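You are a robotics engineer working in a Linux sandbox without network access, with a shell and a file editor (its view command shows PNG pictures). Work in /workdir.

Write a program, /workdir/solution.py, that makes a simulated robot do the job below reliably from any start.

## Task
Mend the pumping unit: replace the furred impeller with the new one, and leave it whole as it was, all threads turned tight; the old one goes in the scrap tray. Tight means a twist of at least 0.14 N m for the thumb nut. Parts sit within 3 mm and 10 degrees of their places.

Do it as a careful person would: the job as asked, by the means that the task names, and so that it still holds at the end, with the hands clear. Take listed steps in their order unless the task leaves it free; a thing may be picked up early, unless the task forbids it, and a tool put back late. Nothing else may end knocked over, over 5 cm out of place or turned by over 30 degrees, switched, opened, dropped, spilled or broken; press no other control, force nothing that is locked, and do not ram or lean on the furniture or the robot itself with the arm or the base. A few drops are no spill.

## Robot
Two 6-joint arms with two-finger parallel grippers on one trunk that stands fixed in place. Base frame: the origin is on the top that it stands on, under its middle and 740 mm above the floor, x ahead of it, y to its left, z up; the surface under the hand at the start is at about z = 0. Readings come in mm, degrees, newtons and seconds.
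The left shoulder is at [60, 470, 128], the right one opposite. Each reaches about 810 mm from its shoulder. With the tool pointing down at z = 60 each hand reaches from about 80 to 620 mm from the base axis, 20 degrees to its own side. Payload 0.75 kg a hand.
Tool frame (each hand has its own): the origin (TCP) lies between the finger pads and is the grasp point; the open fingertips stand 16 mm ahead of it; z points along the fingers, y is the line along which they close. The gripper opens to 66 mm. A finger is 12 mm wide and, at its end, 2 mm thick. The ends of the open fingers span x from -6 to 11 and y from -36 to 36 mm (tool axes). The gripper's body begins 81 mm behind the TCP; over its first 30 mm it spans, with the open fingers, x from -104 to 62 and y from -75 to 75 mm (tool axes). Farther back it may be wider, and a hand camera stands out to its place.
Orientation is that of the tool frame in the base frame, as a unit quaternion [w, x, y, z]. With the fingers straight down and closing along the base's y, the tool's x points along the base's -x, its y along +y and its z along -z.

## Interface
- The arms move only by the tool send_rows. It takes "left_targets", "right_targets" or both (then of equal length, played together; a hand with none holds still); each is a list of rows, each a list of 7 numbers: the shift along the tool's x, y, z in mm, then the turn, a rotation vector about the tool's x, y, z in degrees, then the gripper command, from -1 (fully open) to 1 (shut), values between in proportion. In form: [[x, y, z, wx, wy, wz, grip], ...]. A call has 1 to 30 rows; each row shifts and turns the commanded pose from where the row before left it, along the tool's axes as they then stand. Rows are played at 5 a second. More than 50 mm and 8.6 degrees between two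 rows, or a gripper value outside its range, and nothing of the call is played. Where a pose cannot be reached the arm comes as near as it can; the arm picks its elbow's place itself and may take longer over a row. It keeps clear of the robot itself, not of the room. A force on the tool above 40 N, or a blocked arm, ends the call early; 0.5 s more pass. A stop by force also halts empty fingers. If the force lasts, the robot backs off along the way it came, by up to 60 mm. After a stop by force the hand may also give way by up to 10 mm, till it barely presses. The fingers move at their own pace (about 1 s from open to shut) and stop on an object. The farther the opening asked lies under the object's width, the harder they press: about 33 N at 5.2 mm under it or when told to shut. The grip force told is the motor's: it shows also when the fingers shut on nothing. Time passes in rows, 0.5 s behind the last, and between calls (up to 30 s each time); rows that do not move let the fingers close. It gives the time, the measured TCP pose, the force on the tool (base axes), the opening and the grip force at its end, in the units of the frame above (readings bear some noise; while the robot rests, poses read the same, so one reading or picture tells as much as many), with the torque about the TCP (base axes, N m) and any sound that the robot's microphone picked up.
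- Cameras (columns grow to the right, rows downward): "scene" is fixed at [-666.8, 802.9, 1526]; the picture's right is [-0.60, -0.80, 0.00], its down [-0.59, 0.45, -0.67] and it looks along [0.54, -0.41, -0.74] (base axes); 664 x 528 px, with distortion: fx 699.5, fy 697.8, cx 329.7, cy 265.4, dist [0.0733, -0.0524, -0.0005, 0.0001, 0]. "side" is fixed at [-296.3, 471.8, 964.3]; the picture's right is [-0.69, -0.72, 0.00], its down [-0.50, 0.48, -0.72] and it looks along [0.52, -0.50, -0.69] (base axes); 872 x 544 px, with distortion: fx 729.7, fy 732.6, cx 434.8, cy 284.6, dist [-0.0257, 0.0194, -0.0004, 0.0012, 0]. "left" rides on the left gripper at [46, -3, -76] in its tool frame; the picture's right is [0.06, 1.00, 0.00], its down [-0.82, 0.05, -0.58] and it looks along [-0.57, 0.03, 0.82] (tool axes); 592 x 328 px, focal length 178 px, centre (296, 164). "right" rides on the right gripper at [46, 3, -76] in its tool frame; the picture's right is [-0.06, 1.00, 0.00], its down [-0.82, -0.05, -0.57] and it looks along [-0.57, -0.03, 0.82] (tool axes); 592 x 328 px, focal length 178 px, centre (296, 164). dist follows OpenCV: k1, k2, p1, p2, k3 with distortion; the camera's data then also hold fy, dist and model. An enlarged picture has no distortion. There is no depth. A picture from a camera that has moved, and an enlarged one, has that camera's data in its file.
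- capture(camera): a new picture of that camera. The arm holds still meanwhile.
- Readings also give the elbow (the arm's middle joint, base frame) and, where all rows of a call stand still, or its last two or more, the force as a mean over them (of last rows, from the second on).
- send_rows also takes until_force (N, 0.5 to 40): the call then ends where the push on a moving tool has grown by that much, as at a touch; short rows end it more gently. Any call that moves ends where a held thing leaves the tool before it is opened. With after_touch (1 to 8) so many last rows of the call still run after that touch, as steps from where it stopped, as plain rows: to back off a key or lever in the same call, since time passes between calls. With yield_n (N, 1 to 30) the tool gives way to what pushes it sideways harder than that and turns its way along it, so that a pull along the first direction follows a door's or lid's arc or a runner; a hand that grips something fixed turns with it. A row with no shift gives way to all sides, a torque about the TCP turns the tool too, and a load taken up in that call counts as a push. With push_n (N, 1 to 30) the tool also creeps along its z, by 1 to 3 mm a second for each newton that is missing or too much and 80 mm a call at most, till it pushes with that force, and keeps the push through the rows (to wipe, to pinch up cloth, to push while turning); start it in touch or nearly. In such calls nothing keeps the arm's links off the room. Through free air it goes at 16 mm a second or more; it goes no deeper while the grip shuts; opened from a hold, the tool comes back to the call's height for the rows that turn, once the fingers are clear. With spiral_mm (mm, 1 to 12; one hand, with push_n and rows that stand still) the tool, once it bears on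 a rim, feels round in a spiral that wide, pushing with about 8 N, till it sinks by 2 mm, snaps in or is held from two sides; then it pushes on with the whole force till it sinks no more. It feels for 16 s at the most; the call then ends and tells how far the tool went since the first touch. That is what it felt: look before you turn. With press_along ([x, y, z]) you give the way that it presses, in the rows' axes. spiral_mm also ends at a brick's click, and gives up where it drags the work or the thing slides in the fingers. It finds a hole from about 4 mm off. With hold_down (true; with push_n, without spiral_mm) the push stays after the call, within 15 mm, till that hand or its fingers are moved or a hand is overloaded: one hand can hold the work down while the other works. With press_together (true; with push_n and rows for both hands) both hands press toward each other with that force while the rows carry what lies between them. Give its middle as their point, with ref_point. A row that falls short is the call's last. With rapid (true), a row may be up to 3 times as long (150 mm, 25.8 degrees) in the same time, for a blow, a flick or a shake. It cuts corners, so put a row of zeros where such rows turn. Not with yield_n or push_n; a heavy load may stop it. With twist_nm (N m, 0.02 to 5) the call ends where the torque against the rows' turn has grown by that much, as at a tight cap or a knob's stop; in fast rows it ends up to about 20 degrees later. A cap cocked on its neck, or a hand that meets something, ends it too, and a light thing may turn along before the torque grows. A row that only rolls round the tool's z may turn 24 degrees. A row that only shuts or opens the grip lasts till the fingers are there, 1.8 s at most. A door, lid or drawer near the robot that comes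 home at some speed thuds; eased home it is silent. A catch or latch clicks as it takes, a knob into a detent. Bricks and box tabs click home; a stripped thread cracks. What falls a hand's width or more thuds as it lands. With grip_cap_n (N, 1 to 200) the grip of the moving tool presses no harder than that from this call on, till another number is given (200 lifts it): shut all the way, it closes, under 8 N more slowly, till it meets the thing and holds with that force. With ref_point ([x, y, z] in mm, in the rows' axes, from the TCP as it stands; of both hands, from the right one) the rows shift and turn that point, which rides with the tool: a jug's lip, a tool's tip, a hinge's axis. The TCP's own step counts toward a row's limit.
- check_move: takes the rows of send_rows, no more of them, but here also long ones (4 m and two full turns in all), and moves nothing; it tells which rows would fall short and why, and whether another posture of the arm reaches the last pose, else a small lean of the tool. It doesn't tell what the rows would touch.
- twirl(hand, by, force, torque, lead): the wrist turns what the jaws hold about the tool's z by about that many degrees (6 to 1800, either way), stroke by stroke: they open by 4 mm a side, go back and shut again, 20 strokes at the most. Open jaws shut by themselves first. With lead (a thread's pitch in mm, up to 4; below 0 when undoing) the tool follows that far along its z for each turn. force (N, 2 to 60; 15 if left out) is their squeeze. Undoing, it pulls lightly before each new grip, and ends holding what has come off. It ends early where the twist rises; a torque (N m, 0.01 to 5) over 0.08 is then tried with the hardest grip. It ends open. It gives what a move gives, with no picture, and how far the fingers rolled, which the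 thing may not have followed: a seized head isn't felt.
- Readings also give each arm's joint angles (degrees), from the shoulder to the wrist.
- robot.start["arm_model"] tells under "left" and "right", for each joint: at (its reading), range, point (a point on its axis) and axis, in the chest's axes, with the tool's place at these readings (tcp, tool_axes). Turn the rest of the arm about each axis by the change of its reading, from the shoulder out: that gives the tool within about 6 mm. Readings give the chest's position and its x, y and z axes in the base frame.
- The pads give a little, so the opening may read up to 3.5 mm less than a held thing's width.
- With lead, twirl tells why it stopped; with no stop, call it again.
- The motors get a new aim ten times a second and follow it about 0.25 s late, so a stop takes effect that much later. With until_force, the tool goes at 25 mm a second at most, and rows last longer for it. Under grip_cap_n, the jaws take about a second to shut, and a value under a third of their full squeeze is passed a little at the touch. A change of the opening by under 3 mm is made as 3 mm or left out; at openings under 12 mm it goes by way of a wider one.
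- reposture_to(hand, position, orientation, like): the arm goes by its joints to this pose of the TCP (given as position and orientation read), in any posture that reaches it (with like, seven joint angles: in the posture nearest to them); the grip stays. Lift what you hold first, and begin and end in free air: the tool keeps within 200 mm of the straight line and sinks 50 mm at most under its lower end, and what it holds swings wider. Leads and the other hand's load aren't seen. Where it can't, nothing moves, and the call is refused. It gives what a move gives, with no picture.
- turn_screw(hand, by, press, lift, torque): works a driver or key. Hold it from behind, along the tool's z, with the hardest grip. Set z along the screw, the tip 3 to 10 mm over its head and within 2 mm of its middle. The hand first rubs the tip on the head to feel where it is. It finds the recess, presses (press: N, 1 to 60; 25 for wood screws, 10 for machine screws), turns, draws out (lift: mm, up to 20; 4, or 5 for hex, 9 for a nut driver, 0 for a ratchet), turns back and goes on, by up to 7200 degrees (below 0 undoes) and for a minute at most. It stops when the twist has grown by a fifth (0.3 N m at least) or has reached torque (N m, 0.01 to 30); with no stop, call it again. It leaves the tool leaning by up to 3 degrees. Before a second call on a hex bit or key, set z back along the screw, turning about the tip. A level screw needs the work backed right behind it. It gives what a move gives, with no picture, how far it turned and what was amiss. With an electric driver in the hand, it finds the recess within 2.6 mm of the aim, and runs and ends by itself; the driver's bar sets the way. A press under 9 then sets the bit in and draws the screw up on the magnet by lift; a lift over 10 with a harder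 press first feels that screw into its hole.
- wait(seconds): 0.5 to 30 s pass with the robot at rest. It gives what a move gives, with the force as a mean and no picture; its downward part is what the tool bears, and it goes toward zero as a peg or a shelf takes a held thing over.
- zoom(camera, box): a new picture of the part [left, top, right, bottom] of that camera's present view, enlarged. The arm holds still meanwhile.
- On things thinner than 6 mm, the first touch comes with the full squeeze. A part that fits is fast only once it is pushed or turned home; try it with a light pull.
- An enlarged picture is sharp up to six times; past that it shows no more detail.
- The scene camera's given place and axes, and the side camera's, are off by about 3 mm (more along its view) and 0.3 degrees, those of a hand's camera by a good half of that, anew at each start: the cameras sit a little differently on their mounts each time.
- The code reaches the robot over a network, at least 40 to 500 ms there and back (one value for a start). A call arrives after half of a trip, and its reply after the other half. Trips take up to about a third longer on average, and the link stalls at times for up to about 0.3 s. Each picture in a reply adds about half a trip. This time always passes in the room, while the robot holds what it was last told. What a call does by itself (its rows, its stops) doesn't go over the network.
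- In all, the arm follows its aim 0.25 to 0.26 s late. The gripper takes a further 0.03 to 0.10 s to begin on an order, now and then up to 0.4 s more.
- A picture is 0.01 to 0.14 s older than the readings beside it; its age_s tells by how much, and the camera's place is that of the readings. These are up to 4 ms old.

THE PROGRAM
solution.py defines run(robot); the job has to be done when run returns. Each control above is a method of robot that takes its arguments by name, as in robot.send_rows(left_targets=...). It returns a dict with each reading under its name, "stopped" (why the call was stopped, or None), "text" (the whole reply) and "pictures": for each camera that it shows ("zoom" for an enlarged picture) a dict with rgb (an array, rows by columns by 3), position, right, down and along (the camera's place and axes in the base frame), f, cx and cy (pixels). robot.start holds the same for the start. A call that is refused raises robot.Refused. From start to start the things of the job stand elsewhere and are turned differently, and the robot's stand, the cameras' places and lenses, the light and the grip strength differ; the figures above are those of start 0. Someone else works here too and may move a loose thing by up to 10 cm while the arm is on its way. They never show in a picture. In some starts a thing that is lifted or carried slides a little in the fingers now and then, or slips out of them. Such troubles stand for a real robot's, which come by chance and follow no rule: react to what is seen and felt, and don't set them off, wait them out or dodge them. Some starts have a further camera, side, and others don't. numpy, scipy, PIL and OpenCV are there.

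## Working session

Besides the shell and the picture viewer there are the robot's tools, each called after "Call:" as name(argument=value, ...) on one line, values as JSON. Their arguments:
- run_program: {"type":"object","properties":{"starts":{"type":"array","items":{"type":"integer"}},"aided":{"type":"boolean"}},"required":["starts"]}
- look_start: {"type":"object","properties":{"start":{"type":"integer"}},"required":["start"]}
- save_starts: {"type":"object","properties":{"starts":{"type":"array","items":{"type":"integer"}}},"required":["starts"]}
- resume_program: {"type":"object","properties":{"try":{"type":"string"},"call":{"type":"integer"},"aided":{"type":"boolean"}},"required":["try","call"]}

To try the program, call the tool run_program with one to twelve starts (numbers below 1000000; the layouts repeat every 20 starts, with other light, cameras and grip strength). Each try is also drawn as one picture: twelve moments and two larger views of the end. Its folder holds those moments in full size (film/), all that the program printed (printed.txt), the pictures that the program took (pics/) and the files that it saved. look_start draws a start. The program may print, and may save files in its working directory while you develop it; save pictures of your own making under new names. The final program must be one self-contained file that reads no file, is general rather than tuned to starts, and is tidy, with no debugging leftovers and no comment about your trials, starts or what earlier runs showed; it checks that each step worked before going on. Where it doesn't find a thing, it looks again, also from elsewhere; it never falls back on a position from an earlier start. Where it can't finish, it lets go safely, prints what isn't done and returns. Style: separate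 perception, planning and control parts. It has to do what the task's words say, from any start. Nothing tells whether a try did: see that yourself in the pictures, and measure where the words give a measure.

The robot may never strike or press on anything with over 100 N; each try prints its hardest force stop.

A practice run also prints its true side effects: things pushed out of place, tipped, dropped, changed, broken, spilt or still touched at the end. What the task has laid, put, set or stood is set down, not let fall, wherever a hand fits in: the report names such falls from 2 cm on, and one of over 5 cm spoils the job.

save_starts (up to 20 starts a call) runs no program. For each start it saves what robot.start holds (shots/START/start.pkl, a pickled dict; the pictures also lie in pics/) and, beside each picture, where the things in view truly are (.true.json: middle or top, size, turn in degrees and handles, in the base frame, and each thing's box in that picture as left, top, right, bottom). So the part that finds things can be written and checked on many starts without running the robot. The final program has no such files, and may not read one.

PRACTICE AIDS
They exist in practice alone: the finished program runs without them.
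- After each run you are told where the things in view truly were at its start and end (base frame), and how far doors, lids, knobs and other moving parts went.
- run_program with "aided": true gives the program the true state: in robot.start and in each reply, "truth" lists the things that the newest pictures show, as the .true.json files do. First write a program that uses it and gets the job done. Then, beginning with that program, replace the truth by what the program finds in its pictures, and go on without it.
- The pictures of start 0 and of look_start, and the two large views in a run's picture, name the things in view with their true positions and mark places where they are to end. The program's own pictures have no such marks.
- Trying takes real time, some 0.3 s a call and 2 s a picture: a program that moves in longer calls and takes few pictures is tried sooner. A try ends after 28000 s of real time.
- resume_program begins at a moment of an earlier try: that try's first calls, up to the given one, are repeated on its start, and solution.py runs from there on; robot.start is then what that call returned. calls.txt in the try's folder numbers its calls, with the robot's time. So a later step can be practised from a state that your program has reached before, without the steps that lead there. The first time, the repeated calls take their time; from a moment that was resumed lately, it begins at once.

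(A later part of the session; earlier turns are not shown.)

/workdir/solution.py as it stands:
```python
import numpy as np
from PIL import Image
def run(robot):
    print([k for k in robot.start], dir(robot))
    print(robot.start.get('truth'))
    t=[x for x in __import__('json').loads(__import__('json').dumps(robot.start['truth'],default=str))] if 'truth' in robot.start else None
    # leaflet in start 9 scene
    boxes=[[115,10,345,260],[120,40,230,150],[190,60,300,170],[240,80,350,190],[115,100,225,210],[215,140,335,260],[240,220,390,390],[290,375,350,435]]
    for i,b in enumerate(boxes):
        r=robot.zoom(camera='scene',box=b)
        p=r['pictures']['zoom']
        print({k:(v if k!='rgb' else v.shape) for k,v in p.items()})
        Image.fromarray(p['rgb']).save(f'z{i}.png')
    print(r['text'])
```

View /workdir/pics/leaf.png

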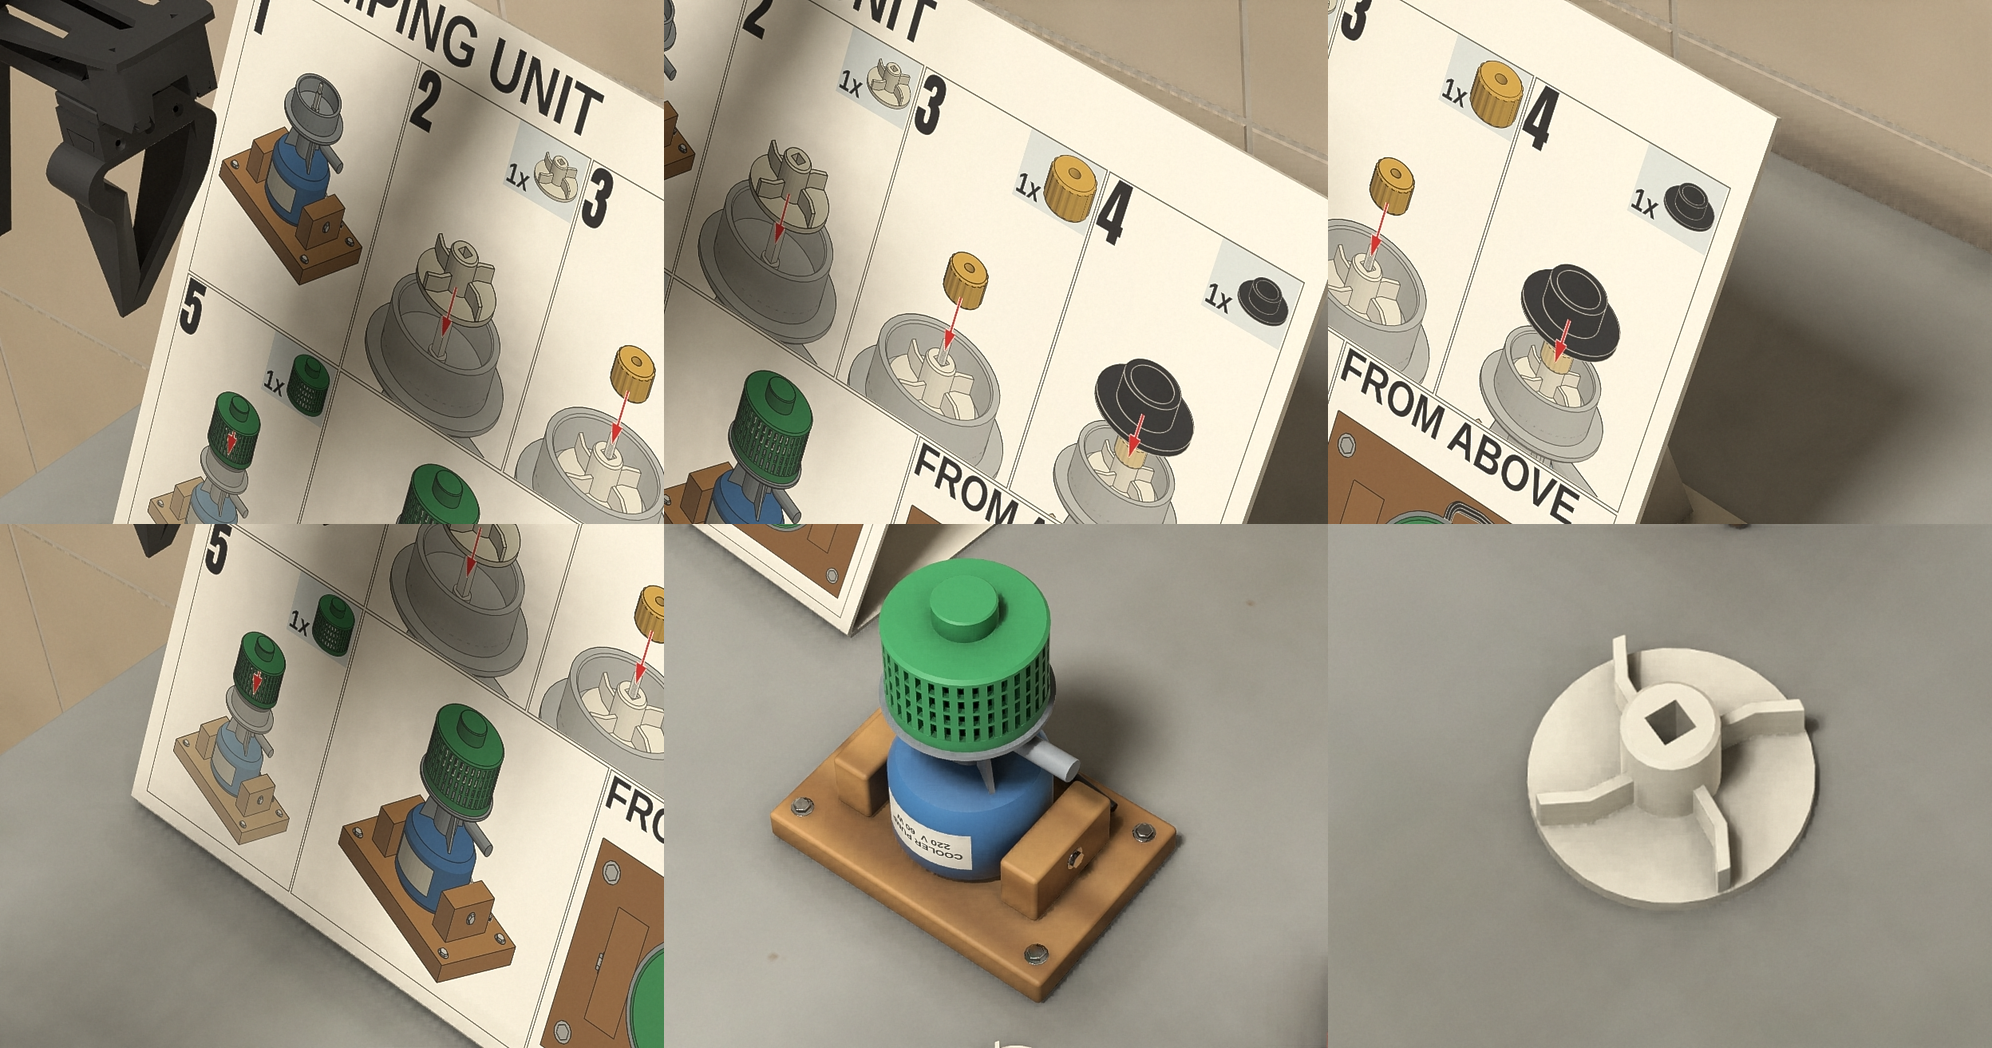

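```bash
cd /workdir; mkdir -p dev; cat > dev/base.py <<'E'
import numpy as np, cv2, pickle, time
from PIL import Image
from scipy.spatial.transform import Rotation as Rot
np.set_printoptions(precision=2, suppress=True, linewidth=160)
def pose(r,h):
    q=r[h+'_orientation']
    return np.array(r[h+'_position'],float), Rot.from_quat([q[1],q[2],q[3],q[0]]).as_matrix()
def down(yaw):
    return Rot.from_euler('z',yaw,degrees=True).as_matrix()@np.diag([-1.,1,-1])
def rv(R): return Rot.from_matrix(R).as_rotvec(degrees=True)
def rm(v): return Rot.from_rotvec(v,degrees=True).as_matrix()
def rows_to(p0,R0,p1,R1,grip,step=30,astep=8):
    w=rv(R0.T@R1); n=int(max(1,np.ceil(np.linalg.norm(p1-p0)/step),np.ceil(np.linalg.norm(w)/astep)))
    rows=[];R=R0
    for i in range(n):
        rows.append([*map(float,R.T@(p1-p0)/n),*map(float,w/n),grip]); R=R@rm(w/n)
    return rows
class A:
    def __init__(s,robot,h):
        s.robot=robot;s.h=h;s.r=robot.start;s.grip=-1; s.log=[]
    @property
    def p(s): return pose(s.r,s.h)[0]
    @property
    def R(s): return pose(s.r,s.h)[1]
    def send(s,rows,**k):
        for i in range(0,len(rows),30):
            s.r=s.robot.send_rows(**{s.h+'_targets':rows[i:i+30]},**k)
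        return s.r
    def show(s,tag=''):
        r=s.r;h=s.h
        print(tag,'t',r['t'],'p',s.p,'rot',rv(s.R@down(0).T),'F',r[h+'_contact_force'],'T',r[h+'_ft_torque'],'open',r[h+'_opening'],r[h+'_finger_force'],r['stopped'] or '')
    def go(s,p,R,n=2,step=30,**k):
        p=np.array(p,float)
        for i in range(n):
            s.send(rows_to(s.p,s.R,p,R,s.grip,step),**k); s.show('go')
    def jaw(s,g,**k):
        s.grip=g; s.send([[0,0,0,0,0,0,g]],**k); s.show('jaw')
    def pic(s,name,cam=None,box=None):
        cam=cam or s.h
        r=s.robot.capture(camera=cam) if box is None else s.robot.zoom(camera=cam,box=box)
        p=r['pictures'][cam if box is None else 'zoom']
        Image.fromarray(p['rgb']).save(name+'.png')
        pickle.dump(dict(pic=p,state={k:v for k,v in s.r.items() if k!='pictures'},truth=r.get('truth')),open(name+'.pkl','wb'))
        return r
def truth(r,name):
    for t in r['truth']:
        if t['name']==name: return t
E
cat > dev/e1.py <<'E'
def run(robot):
    a=A(robot,'left')
    c=np.array(truth(robot.start,'strainer')['centre'])
    a.show()
    for i in range(3):
        a.send([[0,0,0,0,0,0,-1]]*2); a.show('zero')
    print(a.r['text']); print(list(a.r), list(a.r.get('pictures',{})))
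    a.go([c[0],c[1],300],down(0),n=4)
    r=a.pic('a0'); print(r['text'],list(r))
    a.pic('a0z',box=[196,20,396,130])
    for d in [(1,0,0),(1,0,0),(1,0,0),(1,0,0),(-1,0,0),(-1,0,0),(-1,0,0),(-1,0,0),(0,1,0),(0,1,0),(0,1,0),(0,1,0),(0,-1,0),(0,-1,0),(0,-1,0),(0,-1,0),(0,0,1),(0,0,1),(0,0,1),(0,0,1),(0,0,-1),(0,0,-1),(0,0,-1),(0,0,-1)]:
        a.send([[*d,0,0,0,-1]]); a.show(str(d))
    a.go([c[0],c[1],240],down(0),n=3)
    a.pic('a1')
    a.pic('a1z',box=[196,20,396,130])
    a.pic('a1s','scene',box=[200,120,420,340])
E
cat dev/base.py dev/e1.py > solution.py
```

```text
(no output)
```

Call:
run_program(starts=[9], aided=true)

```text
start 9: the program ran to its end; ended at 41 s after 39 calls; force stops 0; side effects: none; picture: runs/003_start9/film.png
truly, at the start (base frame, mm): new impeller middle [187.0, -16.0, 11.0], turned -19.0 degrees; inlet cover middle [300.0, 100.0, 166.0], turned -90.0 degrees; strainer middle [300.0, 100.0, 168.0], turned -90.0 degrees; scrap top [322.0, -190.0, 4.0], turned -61.0 degrees; leaflet middle [489.0, 454.0, 133.0], turned -95.0 degrees; scrap tray middle [322.0, -190.0, 13.0], turned -61.0 degrees
truly, at the end (base frame, mm): new impeller middle [187.0, -16.0, 11.0], turned -19.0 degrees; inlet cover middle [300.0, 100.0, 166.0], turned -90.0 degrees; strainer middle [300.0, 100.0, 168.0], turned -90.0 degrees; scrap top [322.0, -190.0, 4.0], turned -61.0 degrees; scrap tray middle [322.0, -190.0, 13.0], turned -61.0 degrees; leaflet middle [489.0, 454.0, 133.0], turned -95.0 degrees
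 65.9 0.1 
(-1, 0, 0) t 18.6 p [300.   97.  297.9] rot [-0.34  0.    0.11] F [-5.8, 7.6, -6.3] T [-0.21, -0.11, 0.0] open 65.9 0.1 
(-1, 0, 0) t 19.6 p [300.6  97.6 298.7] rot [-0.34  0.    0.23] F [-5.3, 8.2, -7.2] T [-0.16, -0.02, -0.01] open 65.9 0.1 
(0, 1, 0) t 20.7 p [301.1  98.  298.8] rot [-0.34 -0.11  0.23] F [-1.5, 1.4, -1.3] T [-0.1, -0.02, 0.01] open 65.9 0.0 
(0, 1, 0) t 21.7 p [301.2  98.1 298.6] rot [-0.34  0.    0.23] F [3.4, -6.3, 5.4] T [0.05, 0.08, -0.03] open 65.9 0.0 
(0, 1, 0) t 22.7 p [301.5  99.1 295.8] rot [0.11 0.23 0.23] F [4.1, -7.8, 7.1] T [0.23, 0.18, -0.02] open 65.9 0.0 
(0, 1, 0) t 23.7 p [301.7  99.6 294.4] rot [0.23 0.34 0.11] F [6.2, -9.5, 7.3] T [0.2, 0.18, 0.0] open 65.9 0.1 
(0, -1, 0) t 24.8 p [301.7  99.7 294.4] rot [0.23 0.34 0.23] F [3.3, -4.4, 3.1] T [0.15, 0.15, 0.0] open 65.9 0.1 
(0, -1, 0) t 25.8 p [301.7  99.7 294.5] rot [0.23 0.34 0.23] F [-4.1, 5.2, -6.0] T [-0.02, 0.06, -0.04] open 65.9 0.0 
(0, -1, 0) t 26.8 p [301.8  99.2 295.2] rot [0.11 0.23 0.11] F [-2.7, 5.6, -5.6] T [-0.1, -0.04, -0.04] open 65.9 0.2 
(0, -1, 0) t 27.8 p [302.2  98.5 297.4] rot [-0.34  0.    0.11] F [-4.5, 8.3, -6.4] T [-0.22, -0.05, -0.02] open 65.9 0.1 
(0, 0, 1) t 28.9 p [302.2  98.5 297.6] rot [-0.34  0.    0.11] F [0.7, -0.6, -0.2] T [-0.01, 0.06, -0.03] open 65.9 0.0 
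(0, 0, 1) t 29.9 p [302.4  98.1 297.3] rot [-0.34 -0.11  0.11] F [2.8, -4.4, 6.5] T [0.22, 0.18, 0.0] open 65.9 0.1 
(0, 0, 1) t 30.9 p [302.2  97.8 296. ] rot [-0.34  0.    0.11] F [4.3, -5.9, 6.7] T [0.21, 0.18, -0.02] open 65.9 0.0 
(0, 0, 1) t 31.9 p [302.6  97.6 295.1] rot [-0.34  0.    0.11] F [4.4, -6.3, 5.9] T [0.22, 0.24, 0.02] open 65.9 0.0 
(0, 0, -1) t 32.9 p [302.6  97.6 295. ] rot [-0.34  0.    0.11] F [-3.0, 4.8, -4.8] T [-0.12, -0.07, -0.02] open 65.9 0.0 
(0, 0, -1) t 33.9 p [302.1  97.8 296.9] rot [-0.46 -0.11  0.11] F [-4.4, 9.0, -7.8] T [-0.24, -0.1, -0.03] open 65.9 0.1 
(0, 0, -1) t 34.9 p [301.9  98.  298.3] rot [-0.46 -0.11  0.11] F [-4.4, 8.0, -8.0] T [-0.23, -0.14, -0.02] open 65.9 0.0 
(0, 0, -1) t 36.0 p [301.9  98.  298.5] rot [-0.46 -0.11  0.11] F [-3.4, 5.0, -6.3] T [-0.21, -0.12, -0.01] open 65.9 0.0 
go t 37.2 p [300.6  98.7 233.4] rot [1.26 0.92 0.11] F [7.8, -11.1, 5.0] T [0.14, 0.15, -0.01] open 65.9 0.1 
go t 38.2 p [300.1 100.4 239.4] rot [-0.11 -0.11 -0.23] F [7.1, -10.4, 4.9] T [0.23, 0.21, -0.02] open 65.9 0.0 
go t 39.2 p [299.8 100.4 239.6] rot [-0.11 -0.23 -0.23] F [4.0, -4.4, 1.2] T [0.08, 0.14, -0.02] open 65.9 0.0
```

```bash
cd /workdir; cut -c1-400 runs/003_start9/printed.txt | head -50; cat > dev/mont.py <<'E'
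import sys
from PIL import Image
def mont(files,cols,out='pics/m.png',w=None):
    ims=[Image.open(f).convert('RGB') for f in files]
    if w: ims=[i.resize((w,int(i.size[1]*w/i.size[0])),Image.LANCZOS) for i in ims]
    cw=max(i.size[0] for i in ims); rows=[ims[i:i+cols] for i in range(0,len(ims),cols)]
    W=Image.new('RGB',(cw*cols,sum(max(i.size[1] for i in r) for r in rows)));y=0
    for r in rows:
        for k,i in enumerate(r): W.paste(i,(k*cw,y))
        y+=max(i.size[1] for i in r)
    W.save(out)
if __name__=='__main__':
    mont(sys.argv[3:],int(sys.argv[1]),w=int(sys.argv[2]) or None)
E
cd runs/003_start9; python3 ../../dev/mont.py 2 0 a0.png a0z.png a1.png a1z.png 2>/dev/null || (cd /workdir; python3 dev/mont.py 2 0 runs/003_start9/{a0,a0z,a1,a1z}.png)
```

```text
 t 0.0 p [300.7 470.3 326.7] rot [ 0.23  0.23 -0.23] F [0.4, 0.7, -0.1] T [-0.02, 0.0, 0.0] open 65.9 0.1 
zero t 1.1 p [300.7 470.3 326.7] rot [ 0.23  0.23 -0.23] F [-0.1, 0.5, 1.2] T [0.07, 0.06, 0.0] open 65.9 0.1 
zero t 2.4 p [300.7 470.3 326.7] rot [ 0.23  0.23 -0.23] F [2.1, -0.2, 0.1] T [0.02, 0.02, 0.01] open 65.9 0.0 
zero t 3.6 p [300.7 470.2 326.7] rot [ 0.23  0.23 -0.23] F [0.8, 0.3, 0.5] T [0.08, 0.03, -0.02] open 65.9 0.1 
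t: 3.6
left_position: [300.7, 470.2, 326.7]
left_orientation: [-0.002, 0.002, 1.0, 0.002]
left_contact_force: [0.8, 0.3, 0.5]
left_mean force: [0.56, 0.19, 0.53]
left_ft_torque: [0.08, 0.03, -0.02]
left_opening: 65.9
left_finger_force: 0.1
left_joint angles: [0.2, -19.3, 0.0, 90.7, -0.2, 108.8, -0.1]
left_elbow: [16.9, 469.9, 431.0]
right_position: [305.1, -181.0, 329.1]
right_orientation: [-0.003, 0.001, 1.0, -0.006]
right_contact_force: [1.1, 1.2, 1.7]
right_mean force: [1.09, 0.67, 1.13]
right_ft_torque: [0.0, 0.07, 0.02]
right_opening: 65.9
right_finger_force: 0.1
right_joint angles: [49.8, 8.6, 0.0, 59.2, -0.2, 112.9, 49.7]
right_elbow: [127.0, -391.0, 415.9]
left joints allow a turn about the tool's z of: [170.0, -170.0]
chest position: [-0.1, -0.1, 127.9]
chest axes: [[1.0, 0.0, 0.0], [0.0, 1.0, 0.0], [0.0, 0.0, 1.0]]
['stopped', 'text', 't', 'left_position', 'left_orientation', 'left_contact_force', 'left_mean force', 'left_ft_torque', 'left_opening', 'left_finger_force', 'left_joint angles', 'left_elbow', 'right_position', 'right_orientation', 'right_contact_force', 'right_mean force', 'right_ft_torque', 'right_opening', 'right_finger_force', 'right_joint angles', 'right_elbow', "left joints allow a turn abou
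go t 7.1 p [300.  100.6 298.5] rot [ 0.69  0.   -0.23] F [-6.5, 10.2, -8.7] T [-0.25, -0.09, -0.03] open 65.9 0.1 
go t 8.1 p [300.1 100.1 298.6] rot [ 0.46 -0.11  0.23] F [-3.7, 7.3, -4.6] T [0.22, 0.18, 0.0] open 65.9 0.1 
go t 9.1 p [299.5  99.2 298.8] rot [0.23 0.11 0.11] F [-4.6, 6.2, -3.8] T [0.25, 0.12, 0.02] open 65.9 0.0 
go t 10.2 p [301.3  97.6 296.9] rot [-0.34  0.    0.23] F [3.2, -5.7, 5.5] T [0.3, 0.08, 0.08] open 65.9 0.0 
taken ['stopped', 'text', 'taken', 'truth', 'pictures']
(1, 0, 0) t 12.5 p [301.4  97.5 296.1] rot [-0.23  0.11  0.23] F [4.9, -8.6, 6.5] T [0.27, 0.1, 0.0] open 65.9 0.0 
(1, 0, 0) t 13.5 p [301.4  97.5 296. ] rot [-0.23  0.11  0.23] F [5.2, -6.4, 4.5] T [0.28, 0.09, 0.0] open 65.9 0.0 
(1, 0, 0) t 14.5 p [301.   97.2 295.9] rot [-0.23  0.11  0.11] F [5.9, -7.8, 5.7] T [0.17, 0.03, -0.02] open 65.9 0.0 
(1, 0, 0) t 15.6 p [300.   96.9 295.4] rot [-0.11  0.11  0.11] F [4.7, -8.4, 5.6] T [0.08, 0.13, -0.07] open 65.9 0.1 
(-1, 0, 0) t 16.6 p [300.   96.9 295.4] rot [-0.11  0.11  0.11] F [-1.0, 3.2, -3.3] T [-0.13, -0.07, -0.04] open 65.9 0.1 
(-1, 0, 0) t 17.6 p [299.9  96.8 296.9] rot [-0.34  0.    0.11] F [-5.2, 7.1, -7.3] T [-0.26, -0.12, -0.01] open 65.9 0.1 
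(-1, 0, 0) t 18.6 p [300.   97.  297.9] rot [-0.34  0.    0.11] F [-5.8, 7.6, -6.3] T [-0.21, -0.11, 0.0] open 65.9 0.1 
(-1, 0, 0) t 19.6 p [300.6  97.6 298.7] rot [-0.34  0.    0.23] F [-5.3, 8.2, -7.2] T [-0.16, -0.02, -0.01] open 65.9 0.1 
(0, 1, 0) t 20.7 p [301.1  98.  298.8] rot [-0.34 -0.11  0.23] F [-1.5, 1.4, -1.3] T [-0.1, -0.02, 0.01] open 65.9 0.0 
(0, 1, 0) t 21.7 p [301.2  98.1 298.6] rot [-0.34  0.    0.23] F [3.4, -6.3, 5.4] T [0.05, 0.08, -0.03] open 65.9 0.0 
(0, 1, 0) t 22.7 p [301.5  99.1 295.8] rot [0.11 0.23 0.23] F [4.1, -7.8, 7.1] T [0.23, 0.18, -0.02] open 65.9 0.0 
(0, 1, 0) t 23.7 p [301.7  99.6 294.4] rot [0.23 0.34 0.11] F [6.2, -9.5, 7.3] T [0.2, 0.18, 0.0] open 65.9 0.1 
(0, -1, 0) t 24.8 p [301.7  99.7 294.4] rot [0.23 0.34 0.23] F [3.3, -4.4, 3.1] T [0.15, 0.15, 0.0] open 65.9 0.1 
(0, -1, 0) t 25.8 p [301.7  99.7 294.5] rot [0.23 0.34 0.23] F [-4.1, 5.2, -6.0] T [-0.02, 0.06, -0.04] open 65.9 0.0 
(0, -1, 0) t 26.8 p [301.8  99.2 295.2] rot [0.11 0.23 0.11] F [-2.7, 5.6, -5.6] T [-0.1, -0.04, -0.04] open 65.9 0.2 
(0, -1, 0) t 27.8 p [302.2  98.5 297.4] rot [-0.34  0.    0.11] F [-4.5, 8.3, -6.4] T [-0.22, -0.05, -0.02] open 65.9 0.1 
(0, 0, 1) t 28.9 p [302.2  98.5 297.6] rot [-0.34  0.    0.11] F [0.7, -0.6, -0.2] T [-0.01, 0.06, -0.03] open 65.9 0.0 
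(0, 0, 1) t 29.9 p [302.4  98.1 297.3] rot [-0.34 -0.11  0.11] F [2.8, -4.4, 6.5] T [0.22, 0.18, 0.0] open 65.9 0.1 
```

View /workdir/pics/m.png

```text
The path /workdir/pics/m.png does not exist. Please provide a valid path.
```

```bash
cd /workdir; python3 dev/mont.py 2 0 runs/003_start9/{a0,a0z,a1,a1z}.png; ls pics runs/003_start9 runs/003_start9/pics
```

```text
pics:
all_scene0.png
all_scene1.png
leaf.png
m.png

runs/003_start9:
a0.pkl
a0.png
a0z.pkl
a0z.png
a1.pkl
a1.png
a1s.pkl
a1s.png
a1z.pkl
a1z.png
calls.txt
film
film.png
pics
printed.txt
solution.py

runs/003_start9/pics:
000_left.json
000_left.png
000_right.json
000_right.png
000_scene.json
000_scene.png
000_side.json
000_side.png
009_left.json
009_left.png
010_zoom.json
010_zoom.png
044_left.json
044_left.png
045_zoom.json
045_zoom.png
046_zoom.json
046_zoom.png
m.png
```

View /workdir/pics/m.png

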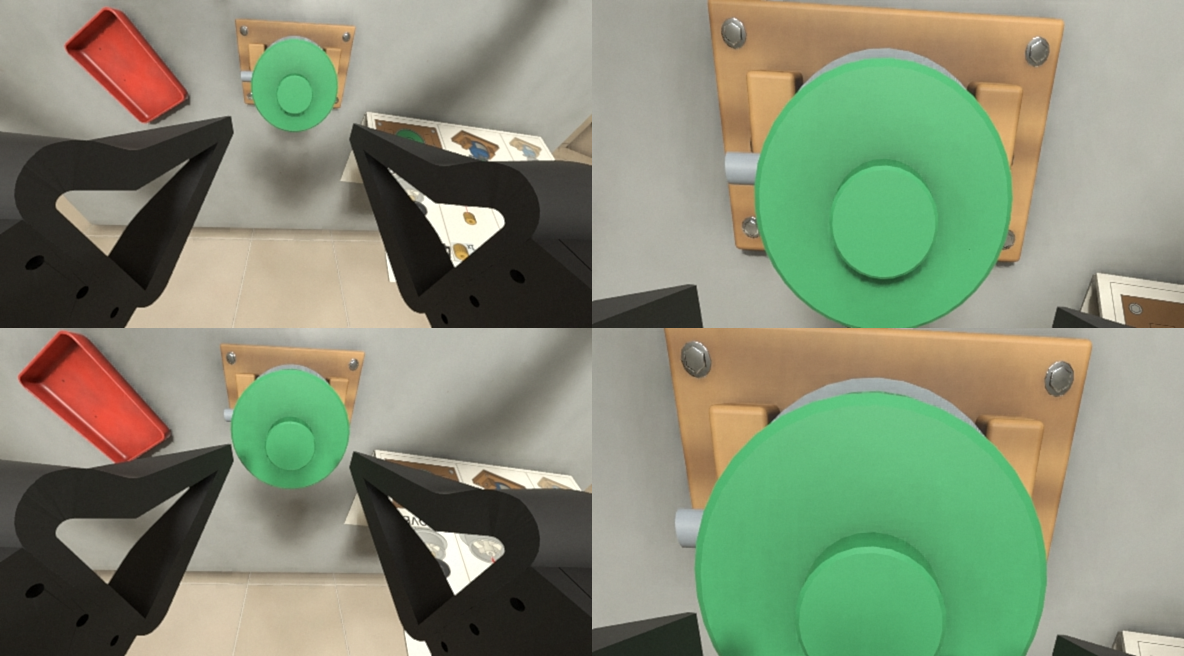

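```bash
cd /workdir; cat >> dev/base.py <<'E'
def project(cam,P):
    d=(np.asarray(P,float)-cam['position'])@np.array([cam['right'],cam['down'],cam['along']]).T
    x,y=d[...,0]/d[...,2],d[...,1]/d[...,2]
    if 'dist' in cam:
        k1,k2,p1,p2,k3=cam['dist']; r2=x*x+y*y; g=1+k1*r2+k2*r2**2+k3*r2**3
        x,y=x*g+2*p1*x*y+p2*(r2+2*x*x), y*g+p1*(r2+2*y*y)+2*p2*x*y
    return np.stack([cam['f']*x+cam['cx'],cam.get('fy',cam['f'])*y+cam['cy']],-1)
def boxaround(cam,P,half):
    u=project(cam,P); s=cam['f']*half/((np.array(P)-cam['position'])@cam['along'])
    H,W=cam['rgb'].shape[:2]
    return [int(max(0,u[0]-s)),int(max(0,u[1]-s)),int(min(W,u[0]+s)),int(min(H,u[1]+s))]
E
cat > dev/e2.py <<'E'
def run(robot):
    a=A(robot,'left')
    c=np.array(truth(robot.start,'strainer')['centre'])
    for cam in ['scene','side']:
        if cam in robot.start['pictures']:
            a.pic('p_'+cam,cam,boxaround(robot.start['pictures'][cam],[c[0],c[1],85],135))
E
cat dev/base.py dev/e2.py > solution.py
```

```text
(no output)
```

Call:
run_program(starts=[0,1,2,6,9,11], aided=true)

```text
start 0: the program ran to its end; ended at 1 s after 2 calls; force stops 0; side effects: none; picture: runs/004_start0/film.png
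truly, at the start (base frame, mm): new impeller middle [332.0, -177.0, 11.0], turned -7.0 degrees; inlet cover middle [250.0, 0.0, 166.0], turned -90.0 degrees; strainer middle [250.0, 0.0, 168.0], turned -90.0 degrees; scrap top [282.0, -312.0, 4.0], turned -79.0 degrees; leaflet middle [431.0, 332.0, 133.0], turned -85.0 degrees; scrap tray middle [282.0, -312.0, 13.0], turned -79.0 degrees
truly, at the end (base frame, mm): new impeller middle [332.0, -177.0, 11.0], turned -7.0 degrees; inlet cover middle [250.0, 0.0, 166.0], turned -90.0 degrees; strainer middle [250.0, 0.0, 168.0], turned -90.0 degrees; scrap top [282.0, -312.0, 4.0], turned -79.0 degrees; leaflet middle [431.0, 332.0, 133.0], turned -85.0 degrees; scrap tray middle [282.0, -312.0, 13.0], turned -79.0 degrees

start 1: the program ran to its end; ended at 1 s after 2 calls; force stops 0; side effects: none; picture: runs/004_start1/film.png
truly, at the start (base frame, mm): new impeller middle [271.0, 243.0, 11.0], turned -50.0 degrees; inlet cover middle [250.0, 100.0, 166.0], turned -90.0 degrees; strainer middle [250.0, 100.0, 168.0], turned -90.0 degrees; scrap top [175.0, -111.0, 4.0], turned -44.0 degrees; leaflet middle [495.0, 480.0, 133.0], turned -75.0 degrees
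truly, at the end (base frame, mm): new impeller middle [271.0, 243.0, 11.0], turned -50.0 degrees; inlet cover middle [250.0, 100.0, 166.0], turned -90.0 degrees; strainer middle [250.0, 100.0, 168.0], turned -90.0 degrees; scrap top [175.0, -111.0, 4.0], turned -44.0 degrees; leaflet middle [495.0, 480.0, 133.0], turned -75.0 degrees

start 2: the program ran to its end; ended at 1 s after 2 calls; force stops 0; side effects: none; picture: runs/004_start2/film.png
truly, at the start (base frame, mm): new impeller middle [94.0, -108.0, 11.0], turned -62.0 degrees; inlet cover middle [200.0, 50.0, 166.0], turned -90.0 degrees; strainer middle [200.0, 50.0, 168.0], turned -90.0 degrees; scrap top [264.0, -276.0, 4.0], turned -60.0 degrees; scrap tray middle [264.0, -276.0, 13.0], turned -60.0 degrees; leaflet middle [516.0, 339.0, 133.0], turned -97.0 degrees
truly, at the end (base frame, mm): new impeller middle [94.0, -108.0, 11.0], turned -62.0 degrees; inlet cover middle [200.0, 50.0, 166.0], turned -90.0 degrees; strainer middle [200.0, 50.0, 168.0], turned -90.0 degrees; scrap top [264.0, -276.0, 4.0], turned -60.0 degrees; scrap tray middle [264.0, -276.0, 13.0], turned -60.0 degrees; leaflet middle [516.0, 339.0, 133.0], turned -97.0 degrees

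start 6: the program ran to its end; ended at 2 s after 2 calls; force stops 0; side effects: none; picture: runs/004_start6/film.png
truly, at the start (base frame, mm): new impeller middle [183.0, 89.0, 11.0], turned 50.0 degrees; inlet cover middle [300.0, 100.0, 166.0], turned -90.0 degrees; strainer middle [300.0, 100.0, 168.0], turned -90.0 degrees; scrap top [313.0, -129.0, 4.0], turned -92.0 degrees; scrap tray middle [313.0, -129.0, 13.0], turned -92.0 degrees
truly, at the end (base frame, mm): new impeller middle [183.0, 89.0, 11.0], turned 50.0 degrees; inlet cover middle [300.0, 100.0, 166.0], turned -90.0 degrees; strainer middle [300.0, 100.0, 168.0], turned -90.0 degrees; scrap top [313.0, -129.0, 4.0], turned -92.0 degrees; scrap tray middle [313.0, -129.0, 13.0], turned -92.0 degrees

start 9: the program ran to its end; ended at 1 s after 2 calls; force stops 0; side effects: none; picture: runs/004_start9/film.png
truly, at the start (base frame, mm): new impeller middle [187.0, -16.0, 11.0], turned -19.0 degrees; inlet cover middle [300.0, 100.0, 166.0], turned -90.0 degrees; strainer middle [300.0, 100.0, 168.0], turned -90.0 degrees; scrap top [322.0, -190.0, 4.0], turned -61.0 degrees; leaflet middle [489.0, 454.0, 133.0], turned -95.0 degrees; scrap tray middle [322.0, -190.0, 13.0], turned -61.0 degrees
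truly, at the end (base frame, mm): new impeller middle [187.0, -16.0, 11.0], turned -19.0 degrees; inlet cover middle [300.0, 100.0, 166.0], turned -90.0 degrees; strainer middle [300.0, 100.0, 168.0], turned -90.0 degrees; scrap top [322.0, -190.0, 4.0], turned -61.0 degrees; leaflet middle [489.0, 454.0, 133.0], turned -95.0 degrees; scrap tray middle [322.0, -190.0, 13.0], turned -61.0 degrees

start 11: the program ran to its end; ended at 1 s after 2 calls; force stops 0; side effects: none; picture: runs/004_start11/film.png
truly, at the start (base frame, mm): new impeller middle [153.0, -71.0, 11.0], turned -135.0 degrees; inlet cover middle [200.0, 100.0, 166.0], turned -90.0 degrees; strainer middle [200.0, 100.0, 168.0], turned -90.0 degrees; scrap top [205.0, -198.0, 4.0], turned -87.0 degrees; leaflet middle [461.0, 378.0, 133.0], turned -90.0 degrees; scrap tray middle [205.0, -198.0, 13.0], turned -87.0 degrees
truly, at the end (base frame, mm): new impeller middle [153.0, -71.0, 11.0], turned -135.0 degrees; inlet cover middle [200.0, 100.0, 166.0], turned -90.0 degrees; strainer middle [200.0, 100.0, 168.0], turned -90.0 degrees; scrap top [205.0, -198.0, 4.0], turned -87.0 degrees; leaflet middle [461.0, 378.0, 133.0], turned -90.0 degrees; scrap tray middle [205.0, -198.0, 13.0], turned -87.0 degrees
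```

```bash
cd /workdir; python3 dev/mont.py 3 620 runs/004_start{0,1,2}/p_scene.png runs/004_start{6,11}/p_scene.png runs/004_start11/p_side.png
```

```text
(no output)
```

View /workdir/pics/m.png

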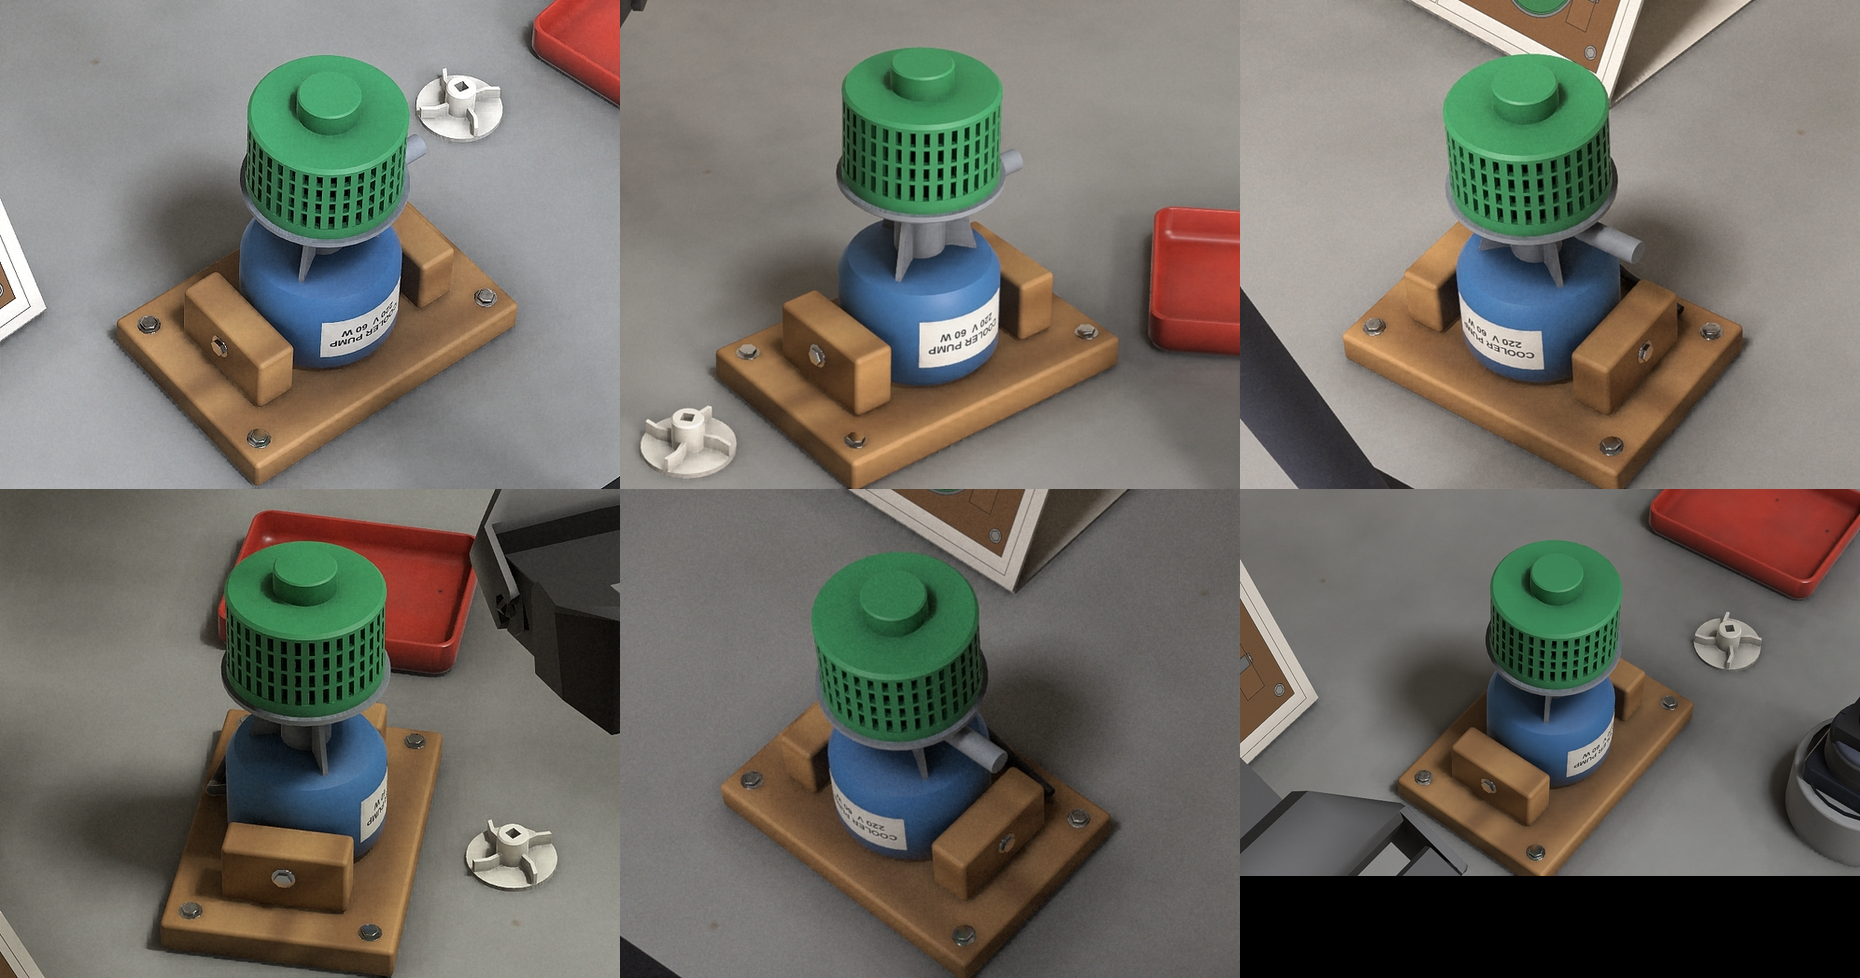

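```bash
cd /workdir; cat > dev/tri.py <<'E'
exec(open('dev/base.py').read())
from scipy.optimize import least_squares
V=[('runs/004_start0/p_scene.pkl',(0,0),(250,0)),('runs/004_start1/p_scene.pkl',(620,0),(250,100)),('runs/004_start2/p_scene.pkl',(1240,0),(200,50)),('runs/004_start6/p_scene.pkl',(0,489),(300,100)),('runs/004_start11/p_scene.pkl',(620,489),(200,100)),('runs/004_start11/p_side.pkl',(1240,489),(200,100))]
obs=[{(1,1):(149,324),(-1,1):(259,438),(-1,-1):(485,296),'k':(329,94)},
{(1,1):(747,351),(-1,1):(855,439),(-1,-1):(1086,331),'k':(923,64)},
{(-1,1):(1374,325),(-1,-1):(1611,445),(1,-1):(1711,330),'k':(1525,88)},
{(1,1):(191,909),(-1,1):(370,931),(-1,-1):(415,740),'k':(305,571)},
{(-1,1):(750,779),(-1,-1):(963,935),(1,-1):(1078,817),'k':(893,597)},
{(1,1):(1423,776),(-1,1):(1536,852),(-1,-1):(1669,702),'k':(1556,573)}]
cams=[pickle.load(open(v[0],'rb'))['pic'] for v in V]
def res(x):
    out=[]
    for i,(cam,v,o) in enumerate(zip(cams,V,obs)):
        s=cam['rgb'].shape[1]/620
        for k,u in o.items():
            P=np.array([v[2][0],v[2][1],0.])+([0,0,202] if k=='k' else [k[0]*x[0]+x[3],k[1]*x[1]+x[4],x[2]])
            out+=list(project(cam,P)+x[5+2*i:7+2*i]-(np.array(u)-v[1])*s)
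    return np.array(out)
r=least_squares(res,np.r_[50,80,20,0,0,np.zeros(12)]);print(r.x,r.fun.std())
E
python3 dev/tri.py
```

```text
[ 50.04  81.87  23.86  -0.07   0.32   9.05  -7.71 -13.91   3.12 -14.48   4.53  -7.03   4.65 -25.1   -0.96  -1.08   2.4 ] 0.7785762888592654
```

```bash
cd /workdir; cat > dev/pnp0.py <<'E'
exec(open('dev/base.py').read())
from scipy.optimize import least_squares
def ray(cam,u):
    u=np.asarray(u,float)
    d=np.stack([(u[...,0]-cam['cx'])/cam['f'],(u[...,1]-cam['cy'])/cam['f'],np.ones(u.shape[:-1])],-1)
    return d@np.array([cam['right'],cam['down'],cam['along']])
for n,bolts in [('a0',[(734-592,32),(1037-592,50)]),('a1',[(695-592,357-328),(1059-592,378-328)])]:
    d=pickle.load(open(f'runs/003_start9/{n}.pkl','rb')); z=pickle.load(open(f'runs/003_start9/{n}z.pkl','rb'))['pic']
    cam=d['pic']; im=cam['rgb'].astype(float)
    g=im[...,1]-np.maximum(im[...,0],im[...,2])
    big=cv2.resize(g,None,fx=4,fy=4,interpolation=cv2.INTER_CUBIC)
    m=(big>np.median(big[big>30])/2).astype(np.uint8)
    c=max(cv2.findContours(m,cv2.RETR_EXTERNAL,cv2.CHAIN_APPROX_NONE)[0],key=cv2.contourArea)[:,0]
    u=(c+0.5)/4
    p,R=pose(d['state'],'left')
    def res(x):
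        E=rm(x[:3]); o=p+x[3:6]+E@(cam['position']-p)
        D=ray(cam,u)@E.T; P=o+D*((188-o[2])/D[:,2:])
        e=np.hypot(P[:,0]-300,P[:,1]-100)-43
        D=ray(z,np.array(bolts)+.5)@E.T; B=o+D*((24-o[2])/D[:,2:])
        return np.r_[e/5,(B[:,:2]-[[250,18],[250,182]]).ravel()]
    r=least_squares(res,np.zeros(6));print(p,r.x,r.fun.std())
E
python3 dev/pnp0.py
```

```text
[301.3  97.6 296.9] [ 0.71 -0.04 -0.92  2.89  2.78  2.21] 0.055541914674413044
[299.8 100.4 239.6] [ 0.86  0.06 -0.63  3.27  2.8   1.46] 0.04517609689831156
```

```bash
cd /workdir; cat > dev/e3.py <<'E'
def run(robot):
    a=A(robot,'left')
    R=rm([-.8,0,.7])@down(0)
    a.go([297,97.2,300],R,n=1)
    a.go([297,97.2,240],R,n=2)
    a.go([297,97.2,205],R,n=2,step=10)
    a.pic('b0')
    a.jaw(1,grip_cap_n=20)
    a.pic('b1')
    for i in range(4):
        a.send([[0,0,-3,0,0,0,1]]); a.show('up')
    a.go([297,97.2,270],R,n=1,step=10)
    r=a.pic('b2');print(r['truth'])
    r=a.pic('b2s','scene',box=[220,150,400,330]);print(r['truth'])
    a.go([297,260,280],R,n=1)
    a.go([297,260,90],R,n=2)
    a.go([297,260,60],R,n=1,step=5,until_force=8)
    print(a.r['text'])
    a.jaw(-1)
    a.go([297,260,150],R,n=1)
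    a.go([297,260,280],R,n=1)
    a.go([297,97.2,280],R,n=1)
    a.go([297,97.2,220],R,n=2)
    a.pic('b3');a.pic('b3z',box=[216,50,376,170])
    r=a.pic('b3s','scene',box=[270,230,370,330]);print(r['truth'])
E
cat dev/base.py dev/e3.py > solution.py
```

```text
(no output)
```

Call:
run_program(starts=[9], aided=true)

```text
start 9: the program ran to its end; ended at 38 s after 28 calls; force stops 0; side effects: none; picture: runs/005_start9/film.png
truly, at the start (base frame, mm): new impeller middle [187.0, -16.0, 11.0], turned -19.0 degrees; inlet cover middle [300.0, 100.0, 166.0], turned -90.0 degrees; strainer middle [300.0, 100.0, 168.0], turned -90.0 degrees; scrap top [322.0, -190.0, 4.0], turned -61.0 degrees; leaflet middle [489.0, 454.0, 133.0], turned -95.0 degrees; scrap tray middle [322.0, -190.0, 13.0], turned -61.0 degrees
truly, at the end (base frame, mm): new impeller middle [187.0, -16.0, 11.0], turned -19.0 degrees; thumb nut middle [300.0, 100.0, 169.0], turned -90.0 degrees; inlet cover middle [300.0, 100.0, 166.0], turned -90.0 degrees; strainer middle [300.0, 260.0, 34.0], turned -90.0 degrees; furred impeller middle [300.0, 100.0, 152.0], turned -90.0 degrees; scrap top [322.0, -190.0, 4.0], turned -61.0 degrees; scrap tray middle [322.0, -190.0, 13.0], turned -61.0 degrees; leaflet middle [489.0, 454.0, 133.0], turned -95.0 degrees
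2]
left_opening: 32.8
left_finger_force: 18.4
left_joint angles: [41.1, 0.2, 0.0, 121.4, 0.8, 57.6, 41.2]
left_elbow: [105.9, 430.0, 427.8]
right_position: [304.8, -180.9, 328.7]
right_orientation: [-0.003, 0.0, 1.0, -0.007]
right_contact_force: [0.9, 0.3, 0.5]
right_ft_torque: [0.0, 0.0, 0.02]
right_opening: 65.9
right_finger_force: 0.1
right_joint angles: [49.9, 8.6, 0.0, 59.3, -0.3, 112.9, 49.7]
right_elbow: [127.0, -391.0, 415.9]
left joints allow a turn about the tool's z of: [210.0, -130.0]
chest position: [-0.1, -0.1, 127.9]
chest axes: [[1.0, 0.0, 0.0], [0.0, 1.0, 0.0], [0.0, 0.0, 1.0]]
stopped in row 6 (left hand): the force on the tool changed by as much as was asked; the commanded pose now lies on the row's line, as far along as the tool got
jaw t 28.4 p [297.4 259.8  71.1] rot [-0.69  0.23  0.57] F [-2.9, 2.6, -1.6] T [-0.14, -0.24, -0.02] open 65.9 0.1 
go t 30.1 p [296.1 257.9 142. ] rot [0.11 1.15 0.92] F [1.3, 0.7, -5.5] T [-0.19, -0.22, -0.01] open 65.9 0.1 
go t 31.9 p [296.9 261.8 280.6] rot [-0.8  -0.34  0.57] F [0.0, -1.1, -3.9] T [-0.15, -0.17, 0.01] open 65.9 0.1 
go t 34.0 p [293.8  99.8 290.8] rot [-1.6  -1.15  0.69] F [-4.9, 10.5, -7.3] T [-0.2, -0.09, -0.06] open 65.9 0.1 
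go t 35.4 p [298.8  94.5 215.2] rot [0.34 0.8  0.69] F [3.6, -7.0, 3.4] T [0.23, 0.09, 0.05] open 65.9 0.1 
go t 36.4 p [297.8  96.5 213.6] rot [-0.11  0.34  0.69] F [7.8, -9.7, 4.1] T [0.21, 0.21, -0.02] open 65.9 0.1 
[{'name': 'new impeller', 'centre': [187.0, -16.0, 11.0], 'size': [52.0, 52.0, 21.0], 'yaw': -19.0, 'tilt': 0, 'foot_top_z': [0.0, 21.0]}, {'name': 'thumb nut', 'centre': [300.0, 100.0, 169.0], 'size': [22.0, 21.0, 13.0], 'yaw': -90.0, 'tilt': 0, 'foot_top_z': [163.0, 176.0]}, {'name': 'inlet cover', 'centre': [300.0, 100.0, 166.0], 'size': [72.0, 70.0, 24.0], 'yaw': -90.0, 'tilt': 0, 'foot_top_z': [154.0, 178.0]}, {'name': 'strainer', 'centre': [300.0, 260.0, 34.0], 'size': [86.0, 86.0, 68.0], 'yaw': -90.0, 'tilt': 0, 'foot_top_z': [0.0, 68.0]}, {'name': 'furred impeller', 'centre': [300.0, 100.0, 152.0], 'size': [52.0, 52.0, 21.0], 'yaw': -90.0, 'tilt': 0, 'foot_top_z': [142.0, 163.0]}, {'name': 'scrap', 'top': [322.0, -190.0, 4.0], 'size': [114.0, 144.0], 'yaw': -61.0}, {'name': 'scrap tray', 'centre': [322.0, -190.0, 13.0], 'size': [120.0, 150.0, 25.0], 'yaw': -61.0, 'tilt': 0, 'foot_top_z': [0.0, 25.0]}, {'name': 'leaflet', 'centre': [489.0, 454.0, 133.0], 'size': [420.0, 193.0, 265.0], 'yaw': -95.0, 'tilt': 0, 'foot_top_z': [0.0, 265.0]}]
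```

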